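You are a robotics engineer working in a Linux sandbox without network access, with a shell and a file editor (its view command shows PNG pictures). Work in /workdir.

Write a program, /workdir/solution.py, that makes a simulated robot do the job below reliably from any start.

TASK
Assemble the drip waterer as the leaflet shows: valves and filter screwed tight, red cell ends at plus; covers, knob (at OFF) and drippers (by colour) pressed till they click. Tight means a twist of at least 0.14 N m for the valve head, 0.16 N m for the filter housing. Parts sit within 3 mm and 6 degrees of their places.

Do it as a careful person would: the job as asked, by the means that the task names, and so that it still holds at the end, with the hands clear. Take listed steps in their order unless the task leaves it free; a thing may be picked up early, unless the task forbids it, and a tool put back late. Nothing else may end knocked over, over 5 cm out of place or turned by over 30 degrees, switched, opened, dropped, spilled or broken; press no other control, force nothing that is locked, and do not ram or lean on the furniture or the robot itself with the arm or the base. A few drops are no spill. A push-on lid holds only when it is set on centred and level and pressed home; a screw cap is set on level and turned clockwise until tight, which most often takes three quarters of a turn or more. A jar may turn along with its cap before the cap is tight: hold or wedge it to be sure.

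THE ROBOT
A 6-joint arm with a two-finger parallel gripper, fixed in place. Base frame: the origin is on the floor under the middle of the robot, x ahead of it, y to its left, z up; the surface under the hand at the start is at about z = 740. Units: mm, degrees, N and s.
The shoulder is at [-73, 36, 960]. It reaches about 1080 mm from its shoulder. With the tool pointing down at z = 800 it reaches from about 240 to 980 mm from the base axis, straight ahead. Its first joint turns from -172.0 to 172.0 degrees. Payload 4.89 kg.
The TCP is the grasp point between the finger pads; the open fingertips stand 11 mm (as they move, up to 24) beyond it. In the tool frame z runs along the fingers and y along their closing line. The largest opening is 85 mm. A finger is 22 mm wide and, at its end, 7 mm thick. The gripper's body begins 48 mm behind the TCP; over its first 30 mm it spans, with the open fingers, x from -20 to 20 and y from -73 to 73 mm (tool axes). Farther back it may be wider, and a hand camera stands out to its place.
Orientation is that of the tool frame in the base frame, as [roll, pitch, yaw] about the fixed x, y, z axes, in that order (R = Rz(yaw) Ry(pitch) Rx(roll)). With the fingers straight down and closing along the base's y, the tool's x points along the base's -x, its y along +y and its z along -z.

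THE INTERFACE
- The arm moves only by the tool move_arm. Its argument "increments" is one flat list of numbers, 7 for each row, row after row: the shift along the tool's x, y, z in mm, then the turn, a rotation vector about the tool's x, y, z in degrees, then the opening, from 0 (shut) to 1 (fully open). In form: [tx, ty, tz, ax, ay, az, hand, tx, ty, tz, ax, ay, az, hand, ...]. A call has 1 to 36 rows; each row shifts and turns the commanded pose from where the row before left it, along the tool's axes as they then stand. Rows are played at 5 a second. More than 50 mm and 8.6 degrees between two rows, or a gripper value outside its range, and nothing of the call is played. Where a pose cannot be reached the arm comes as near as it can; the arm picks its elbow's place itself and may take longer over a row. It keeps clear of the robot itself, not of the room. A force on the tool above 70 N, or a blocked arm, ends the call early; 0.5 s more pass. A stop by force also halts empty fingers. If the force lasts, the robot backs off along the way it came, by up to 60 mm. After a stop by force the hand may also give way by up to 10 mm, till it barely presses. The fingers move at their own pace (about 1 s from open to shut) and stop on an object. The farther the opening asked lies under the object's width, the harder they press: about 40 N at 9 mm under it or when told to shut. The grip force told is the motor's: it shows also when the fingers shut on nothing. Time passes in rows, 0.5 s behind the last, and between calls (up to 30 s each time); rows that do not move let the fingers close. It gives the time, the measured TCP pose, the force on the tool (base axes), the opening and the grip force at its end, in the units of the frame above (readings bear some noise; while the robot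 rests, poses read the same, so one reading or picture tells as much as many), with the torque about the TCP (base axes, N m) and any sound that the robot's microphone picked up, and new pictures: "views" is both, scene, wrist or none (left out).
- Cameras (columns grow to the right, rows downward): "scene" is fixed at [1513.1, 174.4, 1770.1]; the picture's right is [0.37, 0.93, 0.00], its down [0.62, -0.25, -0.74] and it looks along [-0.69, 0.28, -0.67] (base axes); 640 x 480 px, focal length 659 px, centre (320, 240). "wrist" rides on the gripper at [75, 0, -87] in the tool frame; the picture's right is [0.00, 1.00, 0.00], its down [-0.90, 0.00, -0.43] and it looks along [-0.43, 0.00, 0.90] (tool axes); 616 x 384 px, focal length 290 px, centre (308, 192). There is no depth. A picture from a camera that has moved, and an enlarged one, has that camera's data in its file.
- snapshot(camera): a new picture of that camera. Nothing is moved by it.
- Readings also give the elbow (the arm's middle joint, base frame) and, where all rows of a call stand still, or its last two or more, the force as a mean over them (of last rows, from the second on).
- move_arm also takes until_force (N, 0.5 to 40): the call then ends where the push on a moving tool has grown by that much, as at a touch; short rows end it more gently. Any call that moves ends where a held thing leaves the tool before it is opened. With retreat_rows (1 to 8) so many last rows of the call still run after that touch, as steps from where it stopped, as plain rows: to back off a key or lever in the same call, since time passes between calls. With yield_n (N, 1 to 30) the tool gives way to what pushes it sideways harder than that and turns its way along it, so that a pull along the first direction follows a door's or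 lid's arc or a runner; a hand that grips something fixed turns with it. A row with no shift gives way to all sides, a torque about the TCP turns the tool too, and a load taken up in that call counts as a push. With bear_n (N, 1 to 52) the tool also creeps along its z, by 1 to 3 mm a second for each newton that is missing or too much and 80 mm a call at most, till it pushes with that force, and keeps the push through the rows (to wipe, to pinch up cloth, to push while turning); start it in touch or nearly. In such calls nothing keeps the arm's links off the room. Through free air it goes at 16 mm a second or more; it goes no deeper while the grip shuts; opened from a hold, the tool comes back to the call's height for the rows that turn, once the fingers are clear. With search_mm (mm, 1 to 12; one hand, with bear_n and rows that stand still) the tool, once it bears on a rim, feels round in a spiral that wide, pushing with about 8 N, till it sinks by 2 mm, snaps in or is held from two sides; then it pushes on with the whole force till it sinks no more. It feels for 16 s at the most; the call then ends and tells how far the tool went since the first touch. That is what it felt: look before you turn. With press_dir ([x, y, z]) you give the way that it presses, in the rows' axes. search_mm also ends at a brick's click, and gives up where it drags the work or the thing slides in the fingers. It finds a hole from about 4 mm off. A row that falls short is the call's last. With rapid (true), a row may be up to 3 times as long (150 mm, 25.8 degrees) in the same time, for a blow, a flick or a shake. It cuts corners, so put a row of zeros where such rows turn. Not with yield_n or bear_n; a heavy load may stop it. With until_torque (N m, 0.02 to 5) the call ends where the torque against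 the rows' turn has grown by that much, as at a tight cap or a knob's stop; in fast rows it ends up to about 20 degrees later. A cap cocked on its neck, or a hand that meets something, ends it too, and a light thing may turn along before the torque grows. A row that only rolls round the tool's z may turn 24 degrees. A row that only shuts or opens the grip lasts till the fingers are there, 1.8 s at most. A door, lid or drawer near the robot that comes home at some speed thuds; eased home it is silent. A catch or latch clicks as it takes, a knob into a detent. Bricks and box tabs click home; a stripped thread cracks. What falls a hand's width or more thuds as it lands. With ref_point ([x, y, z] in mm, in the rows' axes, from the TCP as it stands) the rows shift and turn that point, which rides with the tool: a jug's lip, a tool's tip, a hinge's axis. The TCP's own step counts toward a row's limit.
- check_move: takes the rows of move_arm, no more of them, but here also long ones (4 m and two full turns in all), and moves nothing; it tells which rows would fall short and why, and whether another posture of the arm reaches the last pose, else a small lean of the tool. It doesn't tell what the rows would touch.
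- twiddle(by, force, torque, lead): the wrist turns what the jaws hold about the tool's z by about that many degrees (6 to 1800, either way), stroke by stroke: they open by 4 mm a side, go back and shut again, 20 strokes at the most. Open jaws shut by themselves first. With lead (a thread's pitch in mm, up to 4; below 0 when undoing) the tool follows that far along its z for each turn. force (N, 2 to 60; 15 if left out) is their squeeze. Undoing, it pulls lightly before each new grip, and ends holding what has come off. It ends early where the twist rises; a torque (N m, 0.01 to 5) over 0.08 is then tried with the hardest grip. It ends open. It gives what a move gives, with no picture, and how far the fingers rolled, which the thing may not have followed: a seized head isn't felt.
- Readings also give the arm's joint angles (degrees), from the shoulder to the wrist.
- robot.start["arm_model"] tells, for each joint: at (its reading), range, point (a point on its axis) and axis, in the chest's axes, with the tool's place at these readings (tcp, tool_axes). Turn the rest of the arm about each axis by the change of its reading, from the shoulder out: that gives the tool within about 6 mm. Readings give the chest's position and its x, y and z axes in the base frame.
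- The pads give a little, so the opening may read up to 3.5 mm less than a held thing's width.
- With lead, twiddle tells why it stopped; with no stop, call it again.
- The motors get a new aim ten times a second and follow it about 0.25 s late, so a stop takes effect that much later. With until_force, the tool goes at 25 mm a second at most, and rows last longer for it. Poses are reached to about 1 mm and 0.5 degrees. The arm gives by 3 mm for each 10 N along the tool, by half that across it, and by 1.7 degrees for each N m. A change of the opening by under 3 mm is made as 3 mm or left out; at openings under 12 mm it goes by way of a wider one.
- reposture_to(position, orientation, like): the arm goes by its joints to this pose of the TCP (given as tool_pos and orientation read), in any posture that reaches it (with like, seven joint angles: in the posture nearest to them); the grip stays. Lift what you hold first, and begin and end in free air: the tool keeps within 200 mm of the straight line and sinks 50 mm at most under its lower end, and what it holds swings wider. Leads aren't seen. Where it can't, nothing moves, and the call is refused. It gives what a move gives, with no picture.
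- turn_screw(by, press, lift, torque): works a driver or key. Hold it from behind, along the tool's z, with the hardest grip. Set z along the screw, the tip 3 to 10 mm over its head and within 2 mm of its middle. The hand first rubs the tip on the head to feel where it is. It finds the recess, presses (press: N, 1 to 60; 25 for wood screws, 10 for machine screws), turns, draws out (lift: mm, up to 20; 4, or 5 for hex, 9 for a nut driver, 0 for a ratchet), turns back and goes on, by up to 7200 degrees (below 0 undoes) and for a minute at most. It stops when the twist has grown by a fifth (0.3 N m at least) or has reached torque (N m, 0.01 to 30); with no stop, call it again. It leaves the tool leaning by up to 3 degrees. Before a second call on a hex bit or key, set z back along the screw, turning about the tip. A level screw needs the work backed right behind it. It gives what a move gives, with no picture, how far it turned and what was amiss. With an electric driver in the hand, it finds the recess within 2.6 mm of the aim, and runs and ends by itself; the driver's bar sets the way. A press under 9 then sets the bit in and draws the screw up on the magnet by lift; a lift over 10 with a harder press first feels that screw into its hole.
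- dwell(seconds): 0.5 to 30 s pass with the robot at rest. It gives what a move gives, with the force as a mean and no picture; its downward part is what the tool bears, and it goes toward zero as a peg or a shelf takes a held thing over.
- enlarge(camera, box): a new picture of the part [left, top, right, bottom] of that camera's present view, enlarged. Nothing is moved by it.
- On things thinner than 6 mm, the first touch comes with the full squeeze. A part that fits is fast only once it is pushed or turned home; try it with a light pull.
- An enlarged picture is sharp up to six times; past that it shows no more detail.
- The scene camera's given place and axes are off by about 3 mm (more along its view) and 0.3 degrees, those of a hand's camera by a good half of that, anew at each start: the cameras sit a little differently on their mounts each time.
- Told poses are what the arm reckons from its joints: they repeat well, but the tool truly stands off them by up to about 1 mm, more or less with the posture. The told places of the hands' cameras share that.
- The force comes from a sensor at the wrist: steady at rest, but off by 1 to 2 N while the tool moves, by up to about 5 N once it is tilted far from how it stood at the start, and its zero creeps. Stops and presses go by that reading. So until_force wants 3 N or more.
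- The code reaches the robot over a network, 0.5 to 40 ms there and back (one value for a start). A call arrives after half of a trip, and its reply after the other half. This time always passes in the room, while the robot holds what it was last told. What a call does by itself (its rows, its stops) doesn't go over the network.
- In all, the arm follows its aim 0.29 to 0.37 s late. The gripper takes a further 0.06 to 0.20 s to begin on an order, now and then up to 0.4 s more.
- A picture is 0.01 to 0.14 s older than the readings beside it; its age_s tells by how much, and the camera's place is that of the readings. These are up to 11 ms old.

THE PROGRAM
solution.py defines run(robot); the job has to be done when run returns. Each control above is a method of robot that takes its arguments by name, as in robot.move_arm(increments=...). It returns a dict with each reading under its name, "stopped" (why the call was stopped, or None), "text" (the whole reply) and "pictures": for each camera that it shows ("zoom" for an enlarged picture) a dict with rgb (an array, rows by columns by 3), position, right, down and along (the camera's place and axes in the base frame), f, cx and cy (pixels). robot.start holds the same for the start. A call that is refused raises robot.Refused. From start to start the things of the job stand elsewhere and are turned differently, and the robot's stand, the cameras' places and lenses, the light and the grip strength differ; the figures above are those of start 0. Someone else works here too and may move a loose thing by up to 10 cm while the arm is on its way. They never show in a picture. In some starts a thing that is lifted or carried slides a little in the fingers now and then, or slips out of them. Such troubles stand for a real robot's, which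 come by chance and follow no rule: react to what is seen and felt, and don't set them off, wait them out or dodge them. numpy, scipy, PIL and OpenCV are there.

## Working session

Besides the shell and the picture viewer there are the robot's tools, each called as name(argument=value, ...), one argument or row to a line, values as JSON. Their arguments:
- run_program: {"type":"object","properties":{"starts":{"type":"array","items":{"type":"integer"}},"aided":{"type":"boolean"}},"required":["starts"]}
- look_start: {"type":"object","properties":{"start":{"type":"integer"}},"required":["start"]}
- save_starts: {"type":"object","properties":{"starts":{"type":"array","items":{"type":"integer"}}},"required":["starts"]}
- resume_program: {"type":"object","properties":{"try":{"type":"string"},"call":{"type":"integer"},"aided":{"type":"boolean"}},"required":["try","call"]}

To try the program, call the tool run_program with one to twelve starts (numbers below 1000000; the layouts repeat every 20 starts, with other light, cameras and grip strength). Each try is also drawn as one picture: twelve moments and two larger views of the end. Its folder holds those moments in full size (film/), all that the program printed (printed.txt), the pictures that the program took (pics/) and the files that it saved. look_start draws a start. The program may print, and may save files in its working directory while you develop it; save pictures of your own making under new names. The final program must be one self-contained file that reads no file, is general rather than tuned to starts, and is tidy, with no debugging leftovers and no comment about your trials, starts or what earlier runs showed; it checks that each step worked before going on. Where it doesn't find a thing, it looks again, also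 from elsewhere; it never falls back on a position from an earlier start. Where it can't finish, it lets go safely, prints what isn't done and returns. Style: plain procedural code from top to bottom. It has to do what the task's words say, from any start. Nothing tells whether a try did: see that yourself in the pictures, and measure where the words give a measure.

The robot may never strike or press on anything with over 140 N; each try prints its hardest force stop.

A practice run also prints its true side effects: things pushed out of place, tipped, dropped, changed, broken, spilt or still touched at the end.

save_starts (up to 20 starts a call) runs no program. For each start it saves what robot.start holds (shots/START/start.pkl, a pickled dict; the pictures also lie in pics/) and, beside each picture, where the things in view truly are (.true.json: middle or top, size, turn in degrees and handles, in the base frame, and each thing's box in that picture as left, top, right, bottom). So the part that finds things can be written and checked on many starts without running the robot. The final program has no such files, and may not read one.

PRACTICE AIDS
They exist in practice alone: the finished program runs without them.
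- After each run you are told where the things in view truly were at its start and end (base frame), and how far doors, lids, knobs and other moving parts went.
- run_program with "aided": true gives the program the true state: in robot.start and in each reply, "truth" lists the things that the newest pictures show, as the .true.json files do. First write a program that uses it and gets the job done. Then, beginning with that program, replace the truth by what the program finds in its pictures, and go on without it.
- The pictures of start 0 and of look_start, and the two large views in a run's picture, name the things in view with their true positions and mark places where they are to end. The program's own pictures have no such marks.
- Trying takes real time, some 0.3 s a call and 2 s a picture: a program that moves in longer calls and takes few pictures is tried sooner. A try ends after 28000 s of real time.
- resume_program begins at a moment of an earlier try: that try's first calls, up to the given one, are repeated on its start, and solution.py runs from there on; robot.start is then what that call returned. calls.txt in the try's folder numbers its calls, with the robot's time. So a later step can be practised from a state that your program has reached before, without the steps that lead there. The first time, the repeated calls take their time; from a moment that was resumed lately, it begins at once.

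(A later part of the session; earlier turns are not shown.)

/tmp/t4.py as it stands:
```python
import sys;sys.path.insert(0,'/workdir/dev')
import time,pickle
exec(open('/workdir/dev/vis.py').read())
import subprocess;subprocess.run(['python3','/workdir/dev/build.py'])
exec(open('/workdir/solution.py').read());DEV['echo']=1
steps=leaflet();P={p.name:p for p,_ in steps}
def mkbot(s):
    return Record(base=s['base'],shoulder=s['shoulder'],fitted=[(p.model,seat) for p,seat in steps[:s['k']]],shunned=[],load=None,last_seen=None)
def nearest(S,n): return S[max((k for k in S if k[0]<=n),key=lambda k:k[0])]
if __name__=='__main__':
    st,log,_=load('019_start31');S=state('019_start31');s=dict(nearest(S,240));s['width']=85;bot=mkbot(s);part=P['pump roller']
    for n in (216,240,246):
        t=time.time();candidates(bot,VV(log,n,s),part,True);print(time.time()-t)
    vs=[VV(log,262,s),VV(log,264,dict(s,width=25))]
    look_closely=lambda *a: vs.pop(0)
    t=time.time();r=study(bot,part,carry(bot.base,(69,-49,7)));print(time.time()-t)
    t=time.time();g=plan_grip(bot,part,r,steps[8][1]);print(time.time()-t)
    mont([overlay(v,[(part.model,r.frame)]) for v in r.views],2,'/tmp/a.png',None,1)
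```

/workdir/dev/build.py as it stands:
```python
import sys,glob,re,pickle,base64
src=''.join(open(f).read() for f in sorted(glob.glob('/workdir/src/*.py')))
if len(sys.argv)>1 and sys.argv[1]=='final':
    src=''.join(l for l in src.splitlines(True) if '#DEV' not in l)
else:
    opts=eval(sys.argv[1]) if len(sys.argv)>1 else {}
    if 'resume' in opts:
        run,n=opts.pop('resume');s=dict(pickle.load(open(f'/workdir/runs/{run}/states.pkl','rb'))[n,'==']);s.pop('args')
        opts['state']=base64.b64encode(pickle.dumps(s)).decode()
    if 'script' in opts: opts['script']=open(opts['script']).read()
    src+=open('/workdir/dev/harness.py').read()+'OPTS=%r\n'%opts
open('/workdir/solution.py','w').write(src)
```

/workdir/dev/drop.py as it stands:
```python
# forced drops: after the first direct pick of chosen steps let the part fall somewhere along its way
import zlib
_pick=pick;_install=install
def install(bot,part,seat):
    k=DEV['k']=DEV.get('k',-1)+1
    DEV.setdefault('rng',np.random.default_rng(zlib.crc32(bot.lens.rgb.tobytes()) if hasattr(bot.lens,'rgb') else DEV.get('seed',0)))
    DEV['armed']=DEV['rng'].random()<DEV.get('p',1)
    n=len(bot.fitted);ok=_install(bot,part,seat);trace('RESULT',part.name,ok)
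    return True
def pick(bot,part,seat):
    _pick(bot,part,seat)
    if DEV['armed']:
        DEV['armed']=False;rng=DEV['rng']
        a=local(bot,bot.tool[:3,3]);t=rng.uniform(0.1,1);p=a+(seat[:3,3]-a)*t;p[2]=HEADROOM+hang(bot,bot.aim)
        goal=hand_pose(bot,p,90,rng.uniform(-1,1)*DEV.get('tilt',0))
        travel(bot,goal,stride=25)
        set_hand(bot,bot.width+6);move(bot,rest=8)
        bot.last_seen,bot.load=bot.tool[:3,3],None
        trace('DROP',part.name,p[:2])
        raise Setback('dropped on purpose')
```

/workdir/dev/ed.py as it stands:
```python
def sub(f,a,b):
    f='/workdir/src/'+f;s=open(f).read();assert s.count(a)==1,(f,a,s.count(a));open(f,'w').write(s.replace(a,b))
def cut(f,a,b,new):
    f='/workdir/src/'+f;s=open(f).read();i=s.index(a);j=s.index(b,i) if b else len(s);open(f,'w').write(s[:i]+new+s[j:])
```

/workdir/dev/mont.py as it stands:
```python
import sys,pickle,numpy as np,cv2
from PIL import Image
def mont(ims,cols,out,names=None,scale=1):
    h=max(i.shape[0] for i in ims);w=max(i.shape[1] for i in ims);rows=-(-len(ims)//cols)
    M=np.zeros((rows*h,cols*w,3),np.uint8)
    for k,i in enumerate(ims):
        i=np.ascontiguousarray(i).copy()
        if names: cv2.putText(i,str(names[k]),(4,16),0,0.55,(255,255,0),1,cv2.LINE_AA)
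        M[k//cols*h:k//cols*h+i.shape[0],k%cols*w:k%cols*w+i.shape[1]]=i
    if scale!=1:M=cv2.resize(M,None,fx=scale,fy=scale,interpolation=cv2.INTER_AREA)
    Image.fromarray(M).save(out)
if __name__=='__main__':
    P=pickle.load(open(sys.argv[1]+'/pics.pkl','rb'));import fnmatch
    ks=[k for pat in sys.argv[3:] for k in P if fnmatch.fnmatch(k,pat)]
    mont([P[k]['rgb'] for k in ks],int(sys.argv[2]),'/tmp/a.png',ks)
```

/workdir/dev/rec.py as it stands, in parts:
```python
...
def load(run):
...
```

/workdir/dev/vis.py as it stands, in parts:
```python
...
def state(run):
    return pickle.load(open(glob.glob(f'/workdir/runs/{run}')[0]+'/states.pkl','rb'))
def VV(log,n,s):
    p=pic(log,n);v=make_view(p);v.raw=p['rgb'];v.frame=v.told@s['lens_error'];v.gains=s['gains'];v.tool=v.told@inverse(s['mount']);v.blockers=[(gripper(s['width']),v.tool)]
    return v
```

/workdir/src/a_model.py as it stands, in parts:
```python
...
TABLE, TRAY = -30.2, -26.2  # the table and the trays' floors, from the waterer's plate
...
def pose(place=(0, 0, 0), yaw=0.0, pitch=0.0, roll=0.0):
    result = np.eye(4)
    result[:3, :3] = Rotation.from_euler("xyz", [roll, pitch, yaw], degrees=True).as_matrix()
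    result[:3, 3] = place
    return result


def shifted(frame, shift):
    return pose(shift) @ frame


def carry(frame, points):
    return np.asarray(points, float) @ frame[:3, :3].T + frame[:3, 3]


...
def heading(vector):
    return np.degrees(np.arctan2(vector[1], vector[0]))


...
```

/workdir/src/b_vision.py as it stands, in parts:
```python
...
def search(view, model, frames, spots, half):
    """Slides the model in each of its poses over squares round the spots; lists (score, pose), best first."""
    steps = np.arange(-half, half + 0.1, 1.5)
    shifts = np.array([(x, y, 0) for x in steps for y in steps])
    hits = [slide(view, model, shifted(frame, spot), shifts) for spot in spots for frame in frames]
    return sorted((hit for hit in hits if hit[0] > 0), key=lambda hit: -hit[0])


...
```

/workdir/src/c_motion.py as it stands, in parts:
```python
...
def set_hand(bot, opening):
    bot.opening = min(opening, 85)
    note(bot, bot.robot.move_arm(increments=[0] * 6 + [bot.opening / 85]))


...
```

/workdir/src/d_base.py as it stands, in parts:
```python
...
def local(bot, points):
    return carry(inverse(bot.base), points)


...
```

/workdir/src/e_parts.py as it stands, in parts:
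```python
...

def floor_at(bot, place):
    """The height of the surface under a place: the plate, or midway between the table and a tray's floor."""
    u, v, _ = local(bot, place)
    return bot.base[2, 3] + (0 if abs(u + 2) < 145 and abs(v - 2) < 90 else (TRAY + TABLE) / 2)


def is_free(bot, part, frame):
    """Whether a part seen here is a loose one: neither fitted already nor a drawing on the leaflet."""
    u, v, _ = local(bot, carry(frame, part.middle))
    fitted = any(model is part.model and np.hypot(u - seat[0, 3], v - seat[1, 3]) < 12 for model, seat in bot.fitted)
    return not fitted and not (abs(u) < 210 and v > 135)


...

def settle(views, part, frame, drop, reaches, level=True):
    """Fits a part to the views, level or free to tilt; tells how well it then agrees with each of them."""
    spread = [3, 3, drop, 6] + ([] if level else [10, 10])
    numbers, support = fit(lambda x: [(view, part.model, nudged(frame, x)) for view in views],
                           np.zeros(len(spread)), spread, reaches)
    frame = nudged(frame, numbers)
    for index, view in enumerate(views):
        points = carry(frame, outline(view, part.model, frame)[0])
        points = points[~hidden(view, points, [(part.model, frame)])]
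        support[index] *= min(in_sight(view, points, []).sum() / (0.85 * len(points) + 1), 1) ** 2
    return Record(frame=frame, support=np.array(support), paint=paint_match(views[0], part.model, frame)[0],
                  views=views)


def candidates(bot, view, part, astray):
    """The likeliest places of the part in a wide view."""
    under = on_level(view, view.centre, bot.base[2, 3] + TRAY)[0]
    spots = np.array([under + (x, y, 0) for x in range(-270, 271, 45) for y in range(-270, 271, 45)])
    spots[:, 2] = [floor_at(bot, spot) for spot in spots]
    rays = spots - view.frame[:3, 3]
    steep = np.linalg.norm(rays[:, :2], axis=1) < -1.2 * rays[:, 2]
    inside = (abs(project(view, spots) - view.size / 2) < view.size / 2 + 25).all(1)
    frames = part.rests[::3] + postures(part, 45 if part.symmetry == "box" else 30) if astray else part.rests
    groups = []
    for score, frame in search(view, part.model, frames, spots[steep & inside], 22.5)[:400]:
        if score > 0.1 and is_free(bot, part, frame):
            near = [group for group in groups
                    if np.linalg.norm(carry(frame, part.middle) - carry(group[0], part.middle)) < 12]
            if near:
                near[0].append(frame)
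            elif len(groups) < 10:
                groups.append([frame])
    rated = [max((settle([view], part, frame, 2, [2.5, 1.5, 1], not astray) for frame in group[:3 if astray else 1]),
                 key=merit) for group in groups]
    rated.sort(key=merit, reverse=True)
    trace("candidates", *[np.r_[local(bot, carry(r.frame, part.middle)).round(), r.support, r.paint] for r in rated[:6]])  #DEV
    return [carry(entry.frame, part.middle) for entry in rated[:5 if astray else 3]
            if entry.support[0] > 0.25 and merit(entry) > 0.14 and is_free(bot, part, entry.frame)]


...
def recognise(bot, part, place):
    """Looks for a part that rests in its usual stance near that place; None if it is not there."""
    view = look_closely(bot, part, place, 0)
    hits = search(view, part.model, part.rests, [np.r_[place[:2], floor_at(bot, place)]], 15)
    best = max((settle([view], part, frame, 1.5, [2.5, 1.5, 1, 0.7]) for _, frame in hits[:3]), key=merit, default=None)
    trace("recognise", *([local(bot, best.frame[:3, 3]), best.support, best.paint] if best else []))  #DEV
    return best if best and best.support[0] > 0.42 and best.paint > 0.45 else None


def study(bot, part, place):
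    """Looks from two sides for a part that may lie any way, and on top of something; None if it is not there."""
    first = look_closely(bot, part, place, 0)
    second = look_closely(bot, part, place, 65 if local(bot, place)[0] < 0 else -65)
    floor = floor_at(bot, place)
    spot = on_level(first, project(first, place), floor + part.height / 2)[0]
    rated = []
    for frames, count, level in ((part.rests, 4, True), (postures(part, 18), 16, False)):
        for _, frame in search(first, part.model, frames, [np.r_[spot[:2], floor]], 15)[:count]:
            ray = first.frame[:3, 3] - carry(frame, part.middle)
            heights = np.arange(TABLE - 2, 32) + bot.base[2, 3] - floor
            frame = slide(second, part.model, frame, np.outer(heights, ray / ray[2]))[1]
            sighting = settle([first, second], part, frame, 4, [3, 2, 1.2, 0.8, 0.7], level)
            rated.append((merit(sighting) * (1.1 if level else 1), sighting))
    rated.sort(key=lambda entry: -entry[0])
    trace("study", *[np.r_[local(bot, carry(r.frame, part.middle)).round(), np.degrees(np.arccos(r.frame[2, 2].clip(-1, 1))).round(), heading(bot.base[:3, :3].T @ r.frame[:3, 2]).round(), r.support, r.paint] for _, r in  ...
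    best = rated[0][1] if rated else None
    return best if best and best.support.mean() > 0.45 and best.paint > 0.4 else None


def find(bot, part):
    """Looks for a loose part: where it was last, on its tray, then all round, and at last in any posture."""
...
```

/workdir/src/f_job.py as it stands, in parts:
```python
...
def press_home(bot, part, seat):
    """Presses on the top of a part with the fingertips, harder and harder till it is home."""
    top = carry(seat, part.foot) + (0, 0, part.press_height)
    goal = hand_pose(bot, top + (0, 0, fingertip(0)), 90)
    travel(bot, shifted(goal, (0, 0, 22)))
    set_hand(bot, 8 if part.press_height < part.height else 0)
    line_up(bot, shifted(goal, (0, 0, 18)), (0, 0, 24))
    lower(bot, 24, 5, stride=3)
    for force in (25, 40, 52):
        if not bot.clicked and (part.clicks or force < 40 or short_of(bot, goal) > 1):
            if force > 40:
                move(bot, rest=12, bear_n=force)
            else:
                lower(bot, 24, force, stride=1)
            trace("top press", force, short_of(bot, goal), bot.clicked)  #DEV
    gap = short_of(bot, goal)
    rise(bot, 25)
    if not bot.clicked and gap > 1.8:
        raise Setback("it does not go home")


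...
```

```bash
cd /workdir && python3 - <<'E'
import sys;sys.path.insert(0,'dev')
from ed import *
cut('e_parts.py','def floor_at','def is_free','''def floors(bot, place):
    """The heights that the surface under a place may have: the plate's, or the table's and a tray's."""
    u, v, _ = local(bot, place)
    return bot.base[2, 3] + np.array([0] if abs(u + 2) < 145 and abs(v - 2) < 90 else [TABLE, TRAY])


''')
sub('e_parts.py','[floor_at(bot, spot) for spot in spots]','[floors(bot, spot).mean() for spot in spots]')
sub('e_parts.py','''    hits = search(view, part.model, part.rests, [np.r_[place[:2], floor_at(bot, place)]], 15)
    best = max((settle([view], part, frame, 1.5, [2.5, 1.5, 1, 0.7]) for _, frame in hits[:3]), key=merit, default=None)
''','''    hits = [frame for floor in floors(bot, place)
            for _, frame in search(view, part.model, part.rests, [np.r_[place[:2], floor]], 15)[:3]]
    best = max((settle([view], part, frame, 0.5, [2.5, 1.5, 1, 0.7]) for frame in hits), key=merit, default=None)
''')
sub('e_parts.py','    floor = floor_at(bot, place)\n','    floor = floors(bot, place).mean()\n')
sub('e_parts.py','''    best = rated[0][1] if rated else None
    return best if best and best.support.mean() > 0.45 and best.paint > 0.4 else None
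''','''    best = rated[0][1] if rated else None
    if best and abs(np.arccos(best.frame[2, 2].clip(-1, 1)) - np.arccos(part.stance[2, 2])) < np.radians(4):
        best = settle(best.views, part, levelled(part, best.frame), 4, [1.2, 0.8, 0.7])
    return best if best and best.support.mean() > 0.45 and best.paint > 0.4 else None
''')
sub('e_parts.py','def settle(','''def levelled(part, frame):
    """The nearest pose in which a part has its usual stance."""
    result = pose(yaw=heading(frame[:3, 2 if part.symmetry == "rod" else 0])) @ part.stance
    return shifted(result, carry(frame, part.middle) - carry(result, part.middle))


def settle(''')
sub('f_job.py','set_hand(bot, 8 if part.press_height < part.height else 0)','set_hand(bot, 11 if part.press_height < part.height else 0)')
E
cat > /tmp/t5.py <<'E'
exec(open('/tmp/t4.py').read().split("if __name__")[0])
for run,n,pl in (('020_start46',237,(234,48,-11)),('020_start46',245,(234,46,-17)),('020_start48',231,(247,59,-8)),('020_start49',240,(212,79,-15)),('020_start50',237,(233,93,-19))):
    st,log,_=load(run);S=state(run);s=dict(nearest(S,n));bot=mkbot(s);part=P['pump cover']
    v=VV(log,n,s);look_closely=lambda *a:v
    recognise(bot,part,carry(bot.base,pl))
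E
python3 /tmp/t5.py
```

```text
0 recognise [235.89  49.56 -26.07] [0.86] 0.91
0 recognise [235.98  49.44 -26.03] [0.82] 0.96
0 recognise [247.43  59.04 -25.94] [0.98] 0.96
0 recognise [215.73  80.56 -26.17] [0.93] 0.92
0 recognise [235.87  95.05 -26.06] [0.84] 0.87
```

```bash
cd /workdir && python3 dev/build.py "{'script':'dev/drop.py','p':0.5,'tilt':10}" && python3 -m py_compile solution.py
```

```text
(no output)
```

run_program(
  starts=[53,54,55,56,57,58],
  aided=true,
)

```text
start 53: the program ran to its end; ended at 5062 s after 2166 calls; force stops 0; side effects: drip waterer leaflet is still touched; picture: runs/021_start53/film.png
truly, at the start (base frame, mm): waterer base middle [529.0, 430.0, 764.0], turned 143.0 degrees; filter screen middle [711.0, 117.0, 764.0], turned 135.0 degrees; pump roller middle [373.0, 578.0, 751.0], turned 135.0 degrees; pump roller middle [337.0, 613.0, 751.0], turned 135.0 degrees; pump roller middle [302.0, 648.0, 751.0], turned 135.0 degrees; waterer cell middle [431.0, 672.0, 751.0], turned 135.0 degrees; waterer cell middle [396.0, 636.0, 751.0], turned 135.0 degrees; valve head middle [665.0, 255.0, 758.0], turned 135.0 degrees; dripper middle [757.0, 255.0, 755.0], turned 135.0 degrees; valve head middle [711.0, 209.0, 758.0], turned 135.0 degrees; dripper middle [753.0, 343.0, 755.0], turned 135.0 degrees; valve head middle [757.0, 163.0, 758.0], turned 135.0 degrees; dripper middle [803.0, 209.0, 755.0], turned 135.0 degrees; valve head middle [619.0, 209.0, 758.0], turned 135.0 degrees; dripper middle [711.0, 301.0, 755.0], turned 135.0 degrees; filter housing middle [665.0, 163.0, 768.0], turned 135.0 degrees
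truly, at the end (base frame, mm): waterer base middle [529.0, 429.0, 764.0], turned 143.0 degrees; filter screen middle [585.0, 320.0, 790.0], turned 105.0 degrees; pump roller middle [531.0, 371.0, 780.0], turned -150.0 degrees; pump roller middle [504.0, 360.0, 780.0], turned -165.0 degrees; pump roller middle [386.0, 402.0, 746.0], turned -165.0 degrees; valve head middle [630.0, 373.0, 785.0], turned -160.0 degrees; dripper middle [662.0, 414.0, 783.0], turned 135.0 degrees; valve head middle [654.0, 321.0, 754.0], turned -62.0 degrees; dripper middle [620.0, 446.0, 783.0], turned 179.0 degrees; valve head middle [547.0, 435.0, 785.0], turned 98.0 degrees; dripper middle [457.0, 493.0, 781.0], turned 111.0 degrees; valve head middle [589.0, 404.0, 785.0], turned -176.0 degrees; dripper middle [537.0, 508.0, 783.0], turned -164.0 degrees; filter housing middle [541.0, 268.0, 764.0], turned 162.0 degrees; pump cover middle [368.0, 325.0, 759.0], turned 143.0 degrees; cell cover middle [427.0, 440.0, 782.0], turned -37.0 degrees
filter housing: dropped on purpose
filter housing: it is no longer where it was seen
filter housing: the fingers cannot get at it
filter housing: the fingers cannot get at it
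filter housing: it is no longer where it was seen
filter housing: the fingers cannot get at it
filter housing: the grip missed
filter housing: it is no longer where it was seen
valve head: dropped on purpose
valve head: it is no longer where it was seen
valve head: the grip missed
valve head: the grip missed
valve head: the grip missed
valve head: the grip missed
valve head: the grip missed
valve head: it is no longer where it was seen
valve head: it is no longer where it was seen
valve head: stopped in row 6: the arm was blocked; the commanded pose is now the measured one
pump roller: dropped on purpose
pump roller: the fingers cannot get at it
pump roller: the grip missed
pump roller: it is no longer where it was seen
pump roller: it is no longer where it was seen
pump roller: the grip missed
pump roller: the fingers cannot get at it
pump roller: it is no longer where it was seen
pump cover: dropped on purpose
pump cover: it is no longer where it was seen
pump cover: it is nowhere in sight
pump cover: it is nowhere in sight
pump cover: it is nowhere in sight
pump cover: it is nowhere in sight
pump cover: it is nowhere in sight
pump cover: it is nowhere in sight
cell: dropped on purpose
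cell: dropped on purpose
green dripper: dropped on purpose
green dripper: it does not come to rest the right way up
green dripper: it does not come to rest the right way up
green dripper: the fingers cannot get at it
green dripper: the fingers met something
green dripper: it does not come to rest the right way up
green dripper: it does not come to rest the right way up
green dripper: it does not come to rest the right way up
The waterer is assembled.

start 54: the program ran to its end; ended at 2350 s after 900 calls; force stops 0; side effects: none; picture: runs/021_start54/film.png
truly, at the start (base frame, mm): waterer base middle [463.0, 438.0, 764.0], turned 139.0 degrees; filter screen middle [640.0, 117.0, 764.0], turned 135.0 degrees; pump roller middle [302.0, 578.0, 751.0], turned 135.0 degrees; pump roller middle [267.0, 613.0, 751.0], turned 135.0 degrees; pump roller middle [231.0, 648.0, 751.0], turned 135.0 degrees; waterer cell middle [361.0, 672.0, 751.0], turned 135.0 degrees; waterer cell middle [325.0, 636.0, 751.0], turned 135.0 degrees; valve head middle [594.0, 255.0, 758.0], turned 135.0 degrees; dripper middle [686.0, 255.0, 755.0], turned 135.0 degrees; valve head middle [640.0, 209.0, 758.0], turned 135.0 degrees; dripper middle [682.0, 343.0, 755.0], turned 135.0 degrees; valve head middle [686.0, 163.0, 758.0], turned 135.0 degrees; dripper middle [732.0, 209.0, 755.0], turned 135.0 degrees; valve head middle [548.0, 209.0, 758.0], turned 135.0 degrees; dripper middle [640.0, 301.0, 755.0], turned 135.0 degrees; filter housing middle [594.0, 163.0, 768.0], turned 135.0 degrees
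truly, at the end (base frame, mm): waterer base middle [462.0, 437.0, 764.0], turned 139.0 degrees; filter screen middle [510.0, 324.0, 790.0], turned 105.0 degrees; pump roller middle [460.0, 379.0, 780.0], turned -164.0 degrees; pump roller middle [387.0, 482.0, 776.0], turned -164.0 degrees; valve head middle [559.0, 373.0, 785.0], turned -160.0 degrees; dripper middle [594.0, 412.0, 783.0], turned 135.0 degrees; valve head middle [438.0, 507.0, 783.0], turned 139.0 degrees; dripper middle [554.0, 446.0, 783.0], turned 179.0 degrees; valve head middle [520.0, 407.0, 785.0], turned -157.0 degrees; dripper middle [515.0, 481.0, 783.0], turned -165.0 degrees; valve head middle [481.0, 442.0, 785.0], turned 114.0 degrees; dripper middle [476.0, 515.0, 783.0], turned -87.0 degrees; filter housing middle [539.0, 202.0, 764.0], turned 100.0 degrees; pump cover middle [444.0, 382.0, 789.0], turned -52.0 degrees; cell cover middle [361.0, 455.0, 782.0], turned 139.0 degrees; timer knob middle [413.0, 541.0, 778.0], turned 138.0 degrees
filter housing: dropped on purpose
filter housing: the grip missed
filter housing: the grip missed
filter housing: the fingers cannot get at it
filter housing: it is no longer where it was seen
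filter housing: it is no longer where it was seen
filter housing: it is no longer where it was seen
filter housing: the grip missed
valve head: dropped on purpose
valve head: it does not get tight
valve head: it does not get tight
valve head: it does not get tight
valve head: it does not get tight
valve head: it does not get tight
valve head: it does not get tight
valve head: it does not get tight
valve head: it does not get tight
pump roller: dropped on purpose
pump roller: the fingers cannot get at it
pump roller: the fingers cannot get at it
pump roller: the fingers cannot get at it
pump roller: the fingers cannot get at it
pump roller: the fingers cannot get at it
pump roller: the fingers cannot get at it
pump roller: the fingers cannot get at it
pump cover: dropped on purpose
pump cover: the fingers met something
pump cover: the grip missed
pump cover: the fingers met something
pump cover: the grip missed
cell cover: it is no longer where it was seen
blue dripper: dropped on purpose
The waterer is assembled.

start 55: the program ran to its end; ended at 4495 s after 1594 calls; force stops 7, the hardest at 132 N; side effects: none; picture: runs/021_start55/film.png
truly, at the start (base frame, mm): waterer base middle [520.0, 348.0, 764.0], turned 131.0 degrees; filter screen middle [711.0, 51.0, 764.0], turned 136.0 degrees; pump roller middle [373.0, 507.0, 751.0], turned 135.0 degrees; pump roller middle [337.0, 542.0, 751.0], turned 135.0 degrees; pump roller middle [302.0, 578.0, 751.0], turned 135.0 degrees; waterer cell middle [457.0, 669.0, 747.0], turned 133.0 degrees; waterer cell middle [396.0, 566.0, 751.0], turned 135.0 degrees; valve head middle [664.0, 188.0, 758.0], turned 136.0 degrees; dripper middle [756.0, 190.0, 755.0], turned 136.0 degrees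; valve head middle [710.0, 143.0, 758.0], turned 136.0 degrees; dripper middle [751.0, 278.0, 755.0], turned 136.0 degrees; valve head middle [757.0, 98.0, 758.0], turned 136.0 degrees; dripper middle [802.0, 144.0, 755.0], turned 136.0 degrees; valve head middle [618.0, 142.0, 758.0], turned 136.0 degrees; dripper middle [709.0, 235.0, 755.0], turned 136.0 degrees; filter housing middle [665.0, 96.0, 768.0], turned 136.0 degrees
truly, at the end (base frame, mm): waterer base middle [519.0, 348.0, 764.0], turned 131.0 degrees; filter screen middle [515.0, -70.0, 751.0], turned 140.0 degrees; pump roller middle [490.0, 313.0, 780.0], turned -92.0 degrees; pump roller middle [509.0, 290.0, 780.0], turned -162.0 degrees; waterer cell middle [410.0, 371.0, 781.0], turned 131.0 degrees; waterer cell middle [428.0, 486.0, 747.0], turned 24.0 degrees; valve head middle [606.0, 271.0, 785.0], turned 167.0 degrees; dripper middle [645.0, 305.0, 783.0], turned -155.0 degrees; valve head middle [538.0, 350.0, 785.0], turned 145.0 degrees; dripper middle [611.0, 344.0, 783.0], turned 165.0 degrees; valve head middle [572.0, 310.0, 785.0], turned 30.0 degrees; dripper middle [577.0, 384.0, 783.0], turned -164.0 degrees; valve head middle [504.0, 389.0, 785.0], turned 8.0 degrees; dripper middle [543.0, 423.0, 783.0], turned -151.0 degrees; filter housing middle [550.0, 230.0, 795.0], turned -151.0 degrees; pump cover middle [493.0, 296.0, 789.0], turned 150.0 degrees
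filter screen: dropped on purpose
filter screen: stopped in row 8: the force on the tool passed its limit at 105 N (the readings are from after the stop); the commanded pose is now the measured one
filter screen: stopped in row 9: the force on the tool passed its limit at 127 N (the readings are from after the stop); the commanded pose is now the measured one
filter screen: stopped in row 8: the force on the tool passed its limit at 130 N (the readings are from after the stop); the commanded pose is now the measured one
filter screen: stopped in row 5: the force on the tool passed its limit at 98 N (the readings are from after the stop); the commanded pose is now the measured one
filter screen: stopped in row 8: the force on the tool passed its limit at 108 N (the readings are from after the stop); the commanded pose is now the measured one
filter screen: stopped in row 9: the force on the tool passed its limit at 132 N (the readings are from after the stop); the commanded pose is now the measured one
filter screen: stopped in row 5: the force on the tool passed its limit at 86 N (the readings are from after the stop); the commanded pose is now the measured one
filter housing: dropped on purpose
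valve head: it is no longer where it was seen
pump roller: dropped on purpose
pump roller: dropped on purpose
cell: dropped on purpose
cell: the fingers cannot get at it
cell: the fingers cannot get at it
cell: the fingers cannot get at it
cell: the fingers cannot get at it
cell: the fingers cannot get at it
cell: the fingers cannot get at it
cell: the fingers cannot get at it
cell: the fingers cannot get at it
cell cover: dropped on purpose
cell cover: it does not go in
cell cover: it does not go in
cell cover: it does not go in
cell cover: it is no longer where it was seen
cell cover: the grip missed
cell cover: it does not go in
cell cover: it does not go in
red dripper: dropped on purpose
green dripper: dropped on purpose
green dripper: it does not come to rest the right way up
The waterer is assembled.

start 56: the program ran to its end; ended at 4776 s after 2187 calls; force stops 0; side effects: none; picture: runs/021_start56/film.png
truly, at the start (base frame, mm): waterer base middle [526.0, 416.0, 764.0], turned 140.0 degrees; filter screen middle [711.0, 117.0, 764.0], turned 135.0 degrees; pump roller middle [372.0, 578.0, 751.0], turned 135.0 degrees; pump roller middle [337.0, 613.0, 751.0], turned 135.0 degrees; pump roller middle [302.0, 649.0, 751.0], turned 135.0 degrees; waterer cell middle [431.0, 672.0, 751.0], turned 135.0 degrees; waterer cell middle [396.0, 637.0, 751.0], turned 135.0 degrees; valve head middle [665.0, 255.0, 758.0], turned 135.0 degrees; dripper middle [757.0, 255.0, 755.0], turned 135.0 degrees; valve head middle [711.0, 209.0, 758.0], turned 135.0 degrees; dripper middle [753.0, 343.0, 755.0], turned 135.0 degrees; valve head middle [757.0, 163.0, 758.0], turned 135.0 degrees; dripper middle [802.0, 209.0, 755.0], turned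 135.0 degrees; valve head middle [619.0, 209.0, 758.0], turned 135.0 degrees; dripper middle [711.0, 301.0, 755.0], turned 135.0 degrees; filter housing middle [665.0, 163.0, 768.0], turned 135.0 degrees
truly, at the end (base frame, mm): waterer base middle [525.0, 416.0, 764.0], turned 140.0 degrees; filter screen middle [575.0, 304.0, 790.0], turned 105.0 degrees; pump roller middle [452.0, 294.0, 747.0], turned 68.0 degrees; pump roller middle [497.0, 349.0, 780.0], turned -164.0 degrees; pump roller middle [524.0, 358.0, 780.0], turned -77.0 degrees; waterer cell middle [436.0, 470.0, 777.0], turned 134.0 degrees; valve head middle [584.0, 387.0, 785.0], turned -162.0 degrees; dripper middle [657.0, 394.0, 783.0], turned 135.0 degrees; valve head middle [480.0, 484.0, 783.0], turned -129.0 degrees; dripper middle [450.0, 479.0, 780.0], turned 82.0 degrees; valve head middle [544.0, 421.0, 785.0], turned 82.0 degrees; dripper middle [426.0, 505.0, 780.0], turned 58.0 degrees; valve head middle [623.0, 354.0, 785.0], turned 125.0 degrees; dripper middle [454.0, 499.0, 780.0], turned -112.0 degrees; filter housing middle [575.0, 304.0, 795.0], turned 161.0 degrees; pump cover middle [508.0, 361.0, 789.0], turned 128.0 degrees
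filter housing: it is no longer where it was seen
valve head: dropped on purpose
valve head: the grip missed
valve head: the grip missed
valve head: the grip missed
valve head: the fingers met something
valve head: it does not come to rest the right way up
valve head: it does not come to rest the right way up
valve head: it does not come to rest the right way up
pump roller: dropped on purpose
pump roller: dropped on purpose
pump roller: it is no longer where it was seen
pump roller: it is no longer where it was seen
pump roller: it is no longer where it was seen
pump roller: it is no longer where it was seen
pump roller: dropped on purpose
pump roller: the fingers cannot get at it
pump roller: the fingers cannot get at it
pump roller: the fingers cannot get at it
pump cover: dropped on purpose
pump cover: it does not come to rest the right way up
cell: dropped on purpose
cell: it does not go in
cell: it does not go in
cell: it does not go in
cell: it does not go in
cell: it does not go in
cell: it does not go in
cell: it does not go in
cell: dropped on purpose
cell: the fingers cannot get at it
cell: the fingers cannot get at it
cell: the fingers cannot get at it
cell: the fingers cannot get at it
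cell: the fingers cannot get at it
cell: the fingers cannot get at it
cell: the fingers cannot get at it
cell cover: it does not go in
cell cover: it does not go in
cell cover: it does not go in
yellow dripper: dropped on purpose
yellow dripper: the fingers met something
yellow dripper: the fingers cannot get at it
yellow dripper: the fingers met something
yellow dripper: the fingers met something
yellow dripper: the fingers met something
yellow dripper: the fingers met something
yellow dripper: the fingers met something
green dripper: dropped on purpose
green dripper: the fingers met something
green dripper: the fingers met something
green dripper: the fingers met something
green dripper: the fingers met something
green dripper: the fingers met something
green dripper: the fingers met something
green dripper: the fingers met something
blue dripper: dropped on purpose
blue dripper: the fingers met something
blue dripper: the fingers met something
blue dripper: the fingers met something
blue dripper: the fingers met something
blue dripper: the fingers met something
blue dripper: the fingers met something
blue dripper: the fingers met something
The waterer is assembled.

start 57: the program ran to its end; ended at 3776 s after 1794 calls; force stops 0; side effects: none; picture: runs/021_start57/film.png
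truly, at the start (base frame, mm): waterer base middle [527.0, 495.0, 764.0], turned 140.0 degrees; filter screen middle [711.0, 187.0, 764.0], turned 135.0 degrees; pump roller middle [373.0, 648.0, 751.0], turned 135.0 degrees; pump roller middle [337.0, 684.0, 751.0], turned 135.0 degrees; pump roller middle [302.0, 719.0, 751.0], turned 135.0 degrees; waterer cell middle [431.0, 743.0, 751.0], turned 135.0 degrees; waterer cell middle [396.0, 707.0, 751.0], turned 135.0 degrees; valve head middle [665.0, 325.0, 758.0], turned 135.0 degrees; dripper middle [757.0, 325.0, 755.0], turned 135.0 degrees; valve head middle [711.0, 279.0, 758.0], turned 135.0 degrees; dripper middle [753.0, 414.0, 755.0], turned 135.0 degrees; valve head middle [757.0, 233.0, 758.0], turned 135.0 degrees; dripper middle [803.0, 279.0, 755.0], turned 135.0 degrees; valve head middle [619.0, 279.0, 758.0], turned 135.0 degrees; dripper middle [711.0, 371.0, 755.0], turned 135.0 degrees; filter housing middle [665.0, 233.0, 768.0], turned 135.0 degrees
truly, at the end (base frame, mm): waterer base middle [527.0, 495.0, 764.0], turned 140.0 degrees; filter screen middle [577.0, 383.0, 790.0], turned 105.0 degrees; pump roller middle [498.0, 427.0, 780.0], turned -151.0 degrees; pump roller middle [527.0, 437.0, 780.0], turned -153.0 degrees; pump roller middle [503.0, 455.0, 780.0], turned 38.0 degrees; waterer cell middle [488.0, 570.0, 777.0], turned 171.0 degrees; waterer cell middle [417.0, 500.0, 781.0], turned 140.0 degrees; valve head middle [443.0, 757.0, 763.0], turned 150.0 degrees; valve head middle [545.0, 500.0, 785.0], turned 95.0 degrees; valve head middle [841.0, 596.0, 761.0], turned -84.0 degrees; dripper middle [690.0, 607.0, 781.0], turned -26.0 degrees; filter housing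 middle [464.0, 538.0, 790.0], turned -70.0 degrees; pump cover middle [509.0, 440.0, 789.0], turned 135.0 degrees; cell cover middle [466.0, 609.0, 782.0], turned 16.0 degrees; timer knob middle [428.0, 567.0, 785.0], turned -178.0 degrees; left waterer parts tray middle [720.0, 512.0, 784.0], turned -92.0 degrees
at it
valve head: the fingers cannot get at it
valve head: the fingers cannot get at it
valve head: the fingers cannot get at it
valve head: the fingers cannot get at it
valve head: the fingers cannot get at it
valve head: the fingers cannot get at it
valve head: it is no longer where it was seen
valve head: it is no longer where it was seen
valve head: the grip missed
valve head: the grip missed
valve head: the grip missed
valve head: it is no longer where it was seen
valve head: it is no longer where it was seen
valve head: the grip missed
pump roller: dropped on purpose
pump roller: it is no longer where it was seen
pump roller: it is no longer where it was seen
pump roller: dropped on purpose
cell: it does not go in
cell: it is no longer where it was seen
cell: the fingers met something
cell: the fingers met something
cell: the fingers cannot get at it
cell: the fingers cannot get at it
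cell: it is no longer where it was seen
cell: the fingers met something
cell: it is no longer where it was seen
cell: it is no longer where it was seen
cell: the fingers met something
cell cover: dropped on purpose
cell cover: stopped in row 9: the arm was blocked; the commanded pose is now the measured one
cell cover: the fingers cannot get at it
cell cover: the fingers cannot get at it
cell cover: the fingers cannot get at it
cell cover: the fingers cannot get at it
cell cover: the fingers cannot get at it
cell cover: the fingers cannot get at it
red dripper: dropped on purpose
green dripper: dropped on purpose
green dripper: the waterer is not where it was seen
green dripper: it is no longer where it was seen
green dripper: the fingers cannot get at it
green dripper: the fingers cannot get at it
green dripper: the fingers cannot get at it
green dripper: the fingers cannot get at it
green dripper: it is nowhere in sight
blue dripper: the fingers cannot get at it
blue dripper: the fingers cannot get at it
blue dripper: the fingers cannot get at it
blue dripper: the fingers cannot get at it
blue dripper: it is no longer where it was seen
blue dripper: the fingers cannot get at it
blue dripper: the fingers cannot get at it
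blue dripper: the fingers cannot get at it
knob: dropped on purpose
knob: the fingers cannot get at it
knob: it is no longer where it was seen
knob: it is no longer where it was seen
knob: the fingers cannot get at it
knob: the fingers cannot get at it
knob: it is no longer where it was seen
knob: the fingers cannot get at it
The waterer is assembled.

start 58: the program ran to its end; ended at 28 s after 16 calls; force stops 0; side effects: none; picture: runs/021_start58/film.png
truly, at the start (base frame, mm): waterer base middle [525.0, 362.0, 764.0], turned 139.0 degrees; filter screen middle [711.0, 46.0, 764.0], turned 135.0 degrees; pump roller middle [373.0, 507.0, 751.0], turned 135.0 degrees; pump roller middle [337.0, 542.0, 751.0], turned 135.0 degrees; pump roller middle [302.0, 578.0, 751.0], turned 135.0 degrees; waterer cell middle [431.0, 601.0, 751.0], turned 135.0 degrees; waterer cell middle [396.0, 566.0, 751.0], turned 135.0 degrees; valve head middle [665.0, 184.0, 758.0], turned 135.0 degrees; dripper middle [757.0, 184.0, 755.0], turned 135.0 degrees; valve head middle [711.0, 138.0, 758.0], turned 135.0 degrees; dripper middle [753.0, 272.0, 755.0], turned 135.0 degrees; valve head middle [757.0, 92.0, 758.0], turned 135.0 degrees; dripper middle [803.0, 138.0, 755.0], turned 135.0 degrees; valve head middle [619.0, 138.0, 758.0], turned 135.0 degrees; dripper middle [711.0, 230.0, 755.0], turned 135.0 degrees; filter housing middle [665.0, 92.0, 768.0], turned 135.0 degrees
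truly, at the end (base frame, mm): waterer base middle [525.0, 362.0, 764.0], turned 139.0 degrees; filter screen middle [711.0, 46.0, 764.0], turned 135.0 degrees; pump roller middle [373.0, 507.0, 751.0], turned 135.0 degrees; pump roller middle [337.0, 542.0, 751.0], turned 135.0 degrees; pump roller middle [302.0, 578.0, 751.0], turned 135.0 degrees; waterer cell middle [431.0, 601.0, 751.0], turned 135.0 degrees; waterer cell middle [396.0, 566.0, 751.0], turned 135.0 degrees; valve head middle [665.0, 184.0, 758.0], turned 135.0 degrees; dripper middle [757.0, 184.0, 755.0], turned 135.0 degrees; valve head middle [711.0, 138.0, 758.0], turned 135.0 degrees; dripper middle [753.0, 272.0, 755.0], turned 135.0 degrees; valve head middle [757.0, 92.0, 758.0], turned 135.0 degrees; dripper middle [803.0, 138.0, 755.0], turned 135.0 degrees; valve head middle [619.0, 138.0, 758.0], turned 135.0 degrees; dripper middle [711.0, 230.0, 755.0], turned 135.0 degrees; filter housing middle [665.0, 92.0, 768.0], turned 135.0 degrees
the views of the waterer do not agree
Not done: filter screen, filter housing, valve head, valve head, valve head, valve head, pump roller, pump roller, pump roller, pump cover, cell, cell, cell cover, red dripper, yellow dripper, green dripper, blue dripper, knob
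```

```bash
cd /workdir; cat runs/021_start58/trace.txt | cut -c1-220; cat runs/021_start58/calls.txt | head -20 | cut -c1-120; python3 dev/rec.py c=3 s=0.7 021_start58 4 6 8 10 12; grep -h calibrate runs/02[01]_*/trace.txt | sed 's/  */ /g' | cut -c1-150
```

```text
4 match_base 0.38 [-0.51 -0.66  1.73 -0.18] [0.58]
16 calibrate [ 1.13 -1.31  0.    0.24 -2.13 -2.64  2.33 -0.17  0.13 -0.35] [0.58 0.41 0.73 0.58 0.55] [525.24 363.98 769.5 ] 138.79
1 1.1 s move_arm
2 3.7 s move_arm
3 5.6 s move_arm
4 5.7 s snapshot
5 9.3 s move_arm
6 9.4 s snapshot
7 13.1 s move_arm
8 13.1 s snapshot
9 16.9 s move_arm
10 16.9 s snapshot
11 20.6 s move_arm
12 20.7 s snapshot
13 22.8 s move_arm
14 24.1 s move_arm
15 27.3 s move_arm
16 28.2 s move_arm
16 calibrate [-1.52 2.16 0. -0.09 1.94 0.07 -0.68 0.11 0.14 -0.11] [0.95 0.92 0.98 0.98 0.92] [597.32 502.44 768.9 ] 127.71
16 calibrate [-0.4 -1. 0. -0.08 -0.32 -1.13 -0.55 0.06 -0.05 -0.06] [0.98 0.94 0.98 0.98 0.98] [552.86 459. 770.4 ] 133.94
16 calibrate [-2.56 -0.33 0. -0.45 1.08 -1.78 -0.63 0.48 0.05 -0.07] [0.98 0.92 0.98 0.96 0.97] [543.86 520.47 769.7 ] 139.75
16 calibrate [-0.25 -0.41 -0. -0.05 0.55 -0.34 -0.43 -0.02 -0.16 -0.04] [0.97 0.96 0.98 0.97 0.97] [507.62 551.57 769.3 ] 133.74
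16 calibrate [ 0.04 -1.96 -0. -0.08 -0.42 -0.47 -2.29 0.01 -0.18 0.01] [0.98 0.97 0.98 0.98 0.95] [521.21 498.47 769.5 ] 144.65
16 calibrate [ 0.67 0.72 0. -0.37 0.14 -1.6 4.12 0.36 -0.1 -0.15] [0.98 0.96 0.98 0.98 0.95] [461.36 425.26 769.8 ] 136.84
16 calibrate [-0.22 -1.27 -0. -0.23 0.47 -0.47 -2.5 0.14 -0.26 -0.12] [0.98 0.94 0.99 0.97 0.97] [591.57 358.06 769.7 ] 141.58
16 calibrate [-0.75 0.45 0. 0.11 1.46 -0.87 3.1 -0.14 -0.09 0.14] [0.96 0.94 0.98 0.93 0.97] [598.97 493.31 769.7 ] 133.03
16 calibrate [ 2.08 2.19 0. -0.41 -0.36 0.86 3.73 0.43 -0.03 -0.15] [0.98 0.96 0.98 0.99 0.98] [459.23 416.08 769.5 ] 138.45
16 calibrate [-1.33 0.96 0. -0.05 1.56 -1.06 1.74 0.05 0.02 0. ] [0.98 0.96 0.99 0.97 0.94] [551.28 406.43 769.2 ] 135.46
16 calibrate [-0.85 -0.47 -0. -0.25 -0.77 -0.03 -0.4 0.32 0.17 0.14] [0.96 0.96 0.98 0.97 0.97] [540.09 367.26 769.1 ] 135.37
16 calibrate [ 0.93 -1.5 0. 0.19 -1.25 -0.92 1.12 -0.22 -0.05 -0.01] [0.98 0.96 0.98 0.98 0.97] [520.34 505.52 769.4 ] 138.65
16 calibrate [ 0.43 0.5 0. -0.08 -0.08 -1.55 2.41 0.09 0. -0.22] [0.99 0.97 0.99 0.98 0.96] [529.29 432.13 769.6 ] 143.15
16 calibrate [-2.12 2.1 -0. 0.31 1.73 -0.39 1.1 -0.24 0.31 -0.02] [0.98 0.97 0.99 0.99 0.95] [463.04 440.7 769.7 ] 139.26
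16 calibrate [ 0.98 -2.76 0. -0.01 -2.66 -1.66 0.48 -0.01 -0. -0.1 ] [0.96 0.94 0.97 0.97 0.97] [520.68 351. 769.6 ] 131.32
16 calibrate [-0.23 0.02 0. -0.02 -0.59 -0.7 1.13 0.06 0.17 0. ] [0.99 0.95 0.99 0.99 0.95] [525.36 419.15 769.5 ] 140.24
16 calibrate [ 1.07 -0.78 0. -0.01 -0.89 -1.09 2.46 -0.03 -0.1 -0.01] [0.99 0.8 0.98 0.99 0.98] [526.72 498.08 769.3 ] 139.97
16 calibrate [ 1.13 -1.31 0. 0.24 -2.13 -2.64 2.33 -0.17 0.13 -0.35] [0.58 0.41 0.73 0.58 0.55] [525.24 363.98 769.5 ] 138.79
```

View /tmp/a.png

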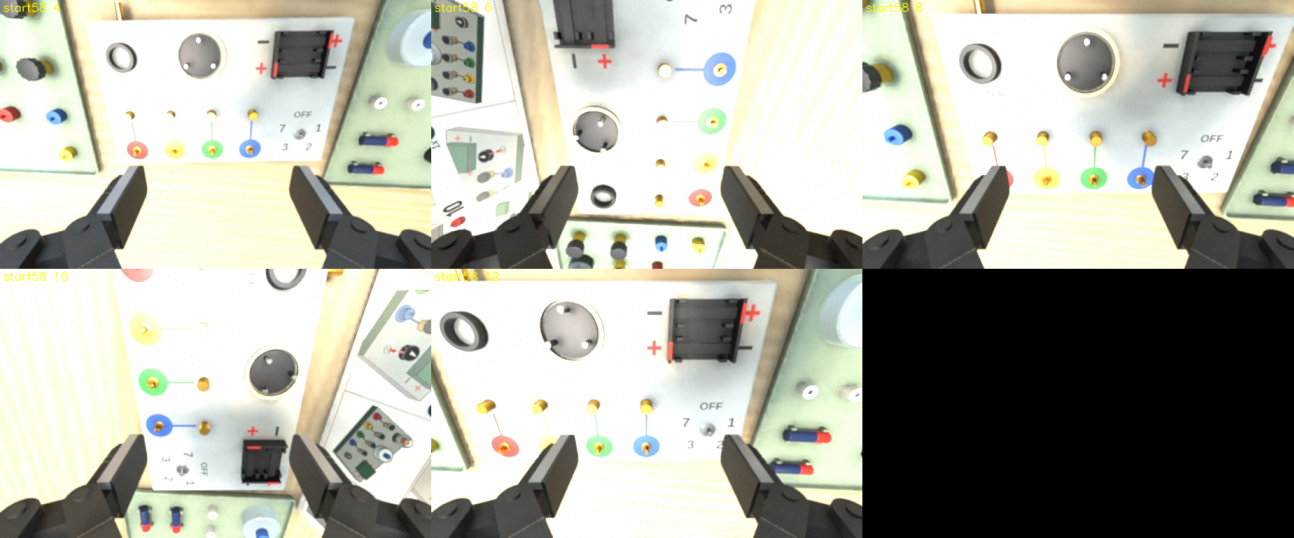

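```bash
cd /workdir && ls shots | tr '\n' ' '; cat > /tmp/l1.py <<'E'
import sys,glob,pickle,numpy as np
sys.path.insert(0,'/workdir/dev')
from PIL import Image
rows=[]
for d in sorted(glob.glob('/workdir/runs/0*_start*')):
    try:
        w=np.array(Image.open(d+'/pics/000_wrist.png').convert('RGB'));s=np.array(Image.open(d+'/pics/000_scene.png').convert('RGB'))
    except Exception as e: continue
    fs=sorted(glob.glob(d+'/pics/*_wrist.png'))
    if len(fs)<4: continue
    a=[np.array(Image.open(f).convert('RGB')) for f in fs[1:6]]
    rows.append((int(d.split('start')[1]),np.median(w),np.median(s),np.mean([np.median(x) for x in a]),np.mean([(x.min(2)>235).mean() for x in a])))
seen=set()
for r in sorted(rows,key=lambda r:r[3]):
    if r[0] in seen: continue
    seen.add(r[0]);print('%d:%d/%d/%d/%.2f'%r,end='  ')
E
python3 /tmp/l1.py
```

```text
0 1 10 11 12 13 14 15 16 17 18 19 2 3 4 5 6 7 8 9 900 901 902 903 904 905 906 907 908 909 910 911 912 913 914 915 916 917 918 919 36:127/125/104/0.00  37:114/109/108/0.00  9:111/124/112/0.00  0:71/115/116/0.00  6:97/128/116/0.00  1:104/125/119/0.00  28:128/153/120/0.00  12:147/128/125/0.00  2:123/132/125/0.00  46:126/131/125/0.00  48:145/125/125/0.00  33:133/134/125/0.00  22:136/130/126/0.00  51:109/122/126/0.00  31:136/135/126/0.00  40:93/119/128/0.00  50:97/155/129/0.00  49:125/131/130/0.00  43:118/145/130/0.00  38:121/135/130/0.00  53:100/124/131/0.00  15:148/112/131/0.00  42:130/130/131/0.00  24:148/135/132/0.00  45:139/129/132/0.00  44:93/139/133/0.00  21:105/119/134/0.00  8:144/149/134/0.00  30:139/139/135/0.00  3:151/132/135/0.00  5:140/121/136/0.00  56:154/141/137/0.00  57:145/123/139/0.00  26:120/123/140/0.00  47:92/161/141/0.00  35:137/146/141/0.00  10:147/147/142/0.00  41:141/131/142/0.00  7:107/134/142/0.00  27:106/114/142/0.00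  54:140/145/143/0.00  25:156/141/147/0.00  34:128/136/148/0.00  4:147/141/148/0.00  55:140/143/148/0.00  39:158/144/150/0.00  29:150/144/166/0.03  58:252/154/242/0.42  
```

save_starts(
  starts=[920,921,922,923,924,925,926,927,928,929,930,931,932,933,934,935,936,937,938,939],
)

```text
shots/920: start.pkl, pics/000_scene.true.json, pics/000_wrist.true.json
shots/921: start.pkl, pics/000_scene.true.json, pics/000_wrist.true.json
shots/922: start.pkl, pics/000_scene.true.json, pics/000_wrist.true.json
shots/923: start.pkl, pics/000_scene.true.json, pics/000_wrist.true.json
shots/924: start.pkl, pics/000_scene.true.json, pics/000_wrist.true.json
shots/925: start.pkl, pics/000_scene.true.json, pics/000_wrist.true.json
shots/926: start.pkl, pics/000_scene.true.json, pics/000_wrist.true.json
shots/927: start.pkl, pics/000_scene.true.json, pics/000_wrist.true.json
shots/928: start.pkl, pics/000_scene.true.json, pics/000_wrist.true.json
shots/929: start.pkl, pics/000_scene.true.json, pics/000_wrist.true.json
shots/930: start.pkl, pics/000_scene.true.json, pics/000_wrist.true.json
shots/931: start.pkl, pics/000_scene.true.json, pics/000_wrist.true.json
shots/932: start.pkl, pics/000_scene.true.json, pics/000_wrist.true.json
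shots/933: start.pkl, pics/000_scene.true.json, pics/000_wrist.true.json
shots/934: start.pkl, pics/000_scene.true.json, pics/000_wrist.true.json
shots/935: start.pkl, pics/000_scene.true.json, pics/000_wrist.true.json
shots/936: start.pkl, pics/000_scene.true.json, pics/000_wrist.true.json
shots/937: start.pkl, pics/000_scene.true.json, pics/000_wrist.true.json
shots/938: start.pkl, pics/000_scene.true.json, pics/000_wrist.true.json
shots/939: start.pkl, pics/000_scene.true.json, pics/000_wrist.true.json
```

```bash
cd /workdir && python3 - <<'E'
import sys;sys.path.insert(0,'dev')
from mont import mont
import numpy as np
from PIL import Image
ims=[np.array(Image.open(f'runs/{r}/pics/000_{c}.png').convert('RGB').resize((512,340))) for r in ('021_start58','019_start29') for c in ('scene','wrist')]
mont(ims,4,'/tmp/a.png',None,0.7)
E
```

```text
(no output)
```

View /tmp/a.png

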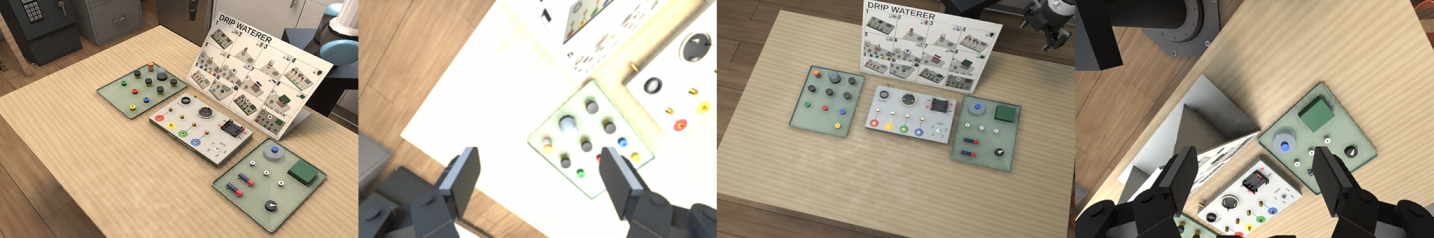

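save_starts(
  starts=[940,941,942,943,944,945,946,947,948,949,950,951,952,953,954,955,956,957,958,959],
)

```text
shots/940: start.pkl, pics/000_scene.true.json, pics/000_wrist.true.json
shots/941: start.pkl, pics/000_scene.true.json, pics/000_wrist.true.json
shots/942: start.pkl, pics/000_scene.true.json, pics/000_wrist.true.json
shots/943: start.pkl, pics/000_scene.true.json, pics/000_wrist.true.json
shots/944: start.pkl, pics/000_scene.true.json, pics/000_wrist.true.json
shots/945: start.pkl, pics/000_scene.true.json, pics/000_wrist.true.json
shots/946: start.pkl, pics/000_scene.true.json, pics/000_wrist.true.json
shots/947: start.pkl, pics/000_scene.true.json, pics/000_wrist.true.json
shots/948: start.pkl, pics/000_scene.true.json, pics/000_wrist.true.json
shots/949: start.pkl, pics/000_scene.true.json, pics/000_wrist.true.json
shots/950: start.pkl, pics/000_scene.true.json, pics/000_wrist.true.json
shots/951: start.pkl, pics/000_scene.true.json, pics/000_wrist.true.json
shots/952: start.pkl, pics/000_scene.true.json, pics/000_wrist.true.json
shots/953: start.pkl, pics/000_scene.true.json, pics/000_wrist.true.json
shots/954: start.pkl, pics/000_scene.true.json, pics/000_wrist.true.json
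shots/955: start.pkl, pics/000_scene.true.json, pics/000_wrist.true.json
shots/956: start.pkl, pics/000_scene.true.json, pics/000_wrist.true.json
shots/957: start.pkl, pics/000_scene.true.json, pics/000_wrist.true.json
shots/958: start.pkl, pics/000_scene.true.json, pics/000_wrist.true.json
shots/959: start.pkl, pics/000_scene.true.json, pics/000_wrist.true.json
```

```bash
cd /workdir && cat > /tmp/l2.py <<'E'
import sys,glob,numpy as np
from PIL import Image
rows=[]
for d in sorted(glob.glob('/workdir/shots/*')):
    w=np.array(Image.open(d+'/pics/000_wrist.png').convert('RGB')).astype(float)
    f=np.r_[w[300:370,40:110].reshape(-1,3),w[300:370,510:580].reshape(-1,3)]
    rows.append((int(d.split('/')[-1]),np.percentile(w.mean(2),90),(w.min(2)>235).mean(),np.median(f)))
rows.sort(key=lambda r:r[1])
for r in rows[:8]+rows[-12:]: print('%d:%d/%.2f/%d'%r,end='  ')
print(len(rows))
E
python3 /tmp/l2.py
```

```text
0:127/0.00/19  901:131/0.00/19  934:145/0.00/31  904:149/0.00/26  948:151/0.00/31  940:151/0.00/54  9:152/0.00/25  959:154/0.00/29  931:203/0.00/46  900:204/0.00/34  926:204/0.03/26  944:204/0.00/43  954:205/0.00/44  906:205/0.00/35  13:208/0.00/41  912:210/0.01/44  12:211/0.01/39  908:212/0.01/40  929:226/0.00/42  910:231/0.01/36  80
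```

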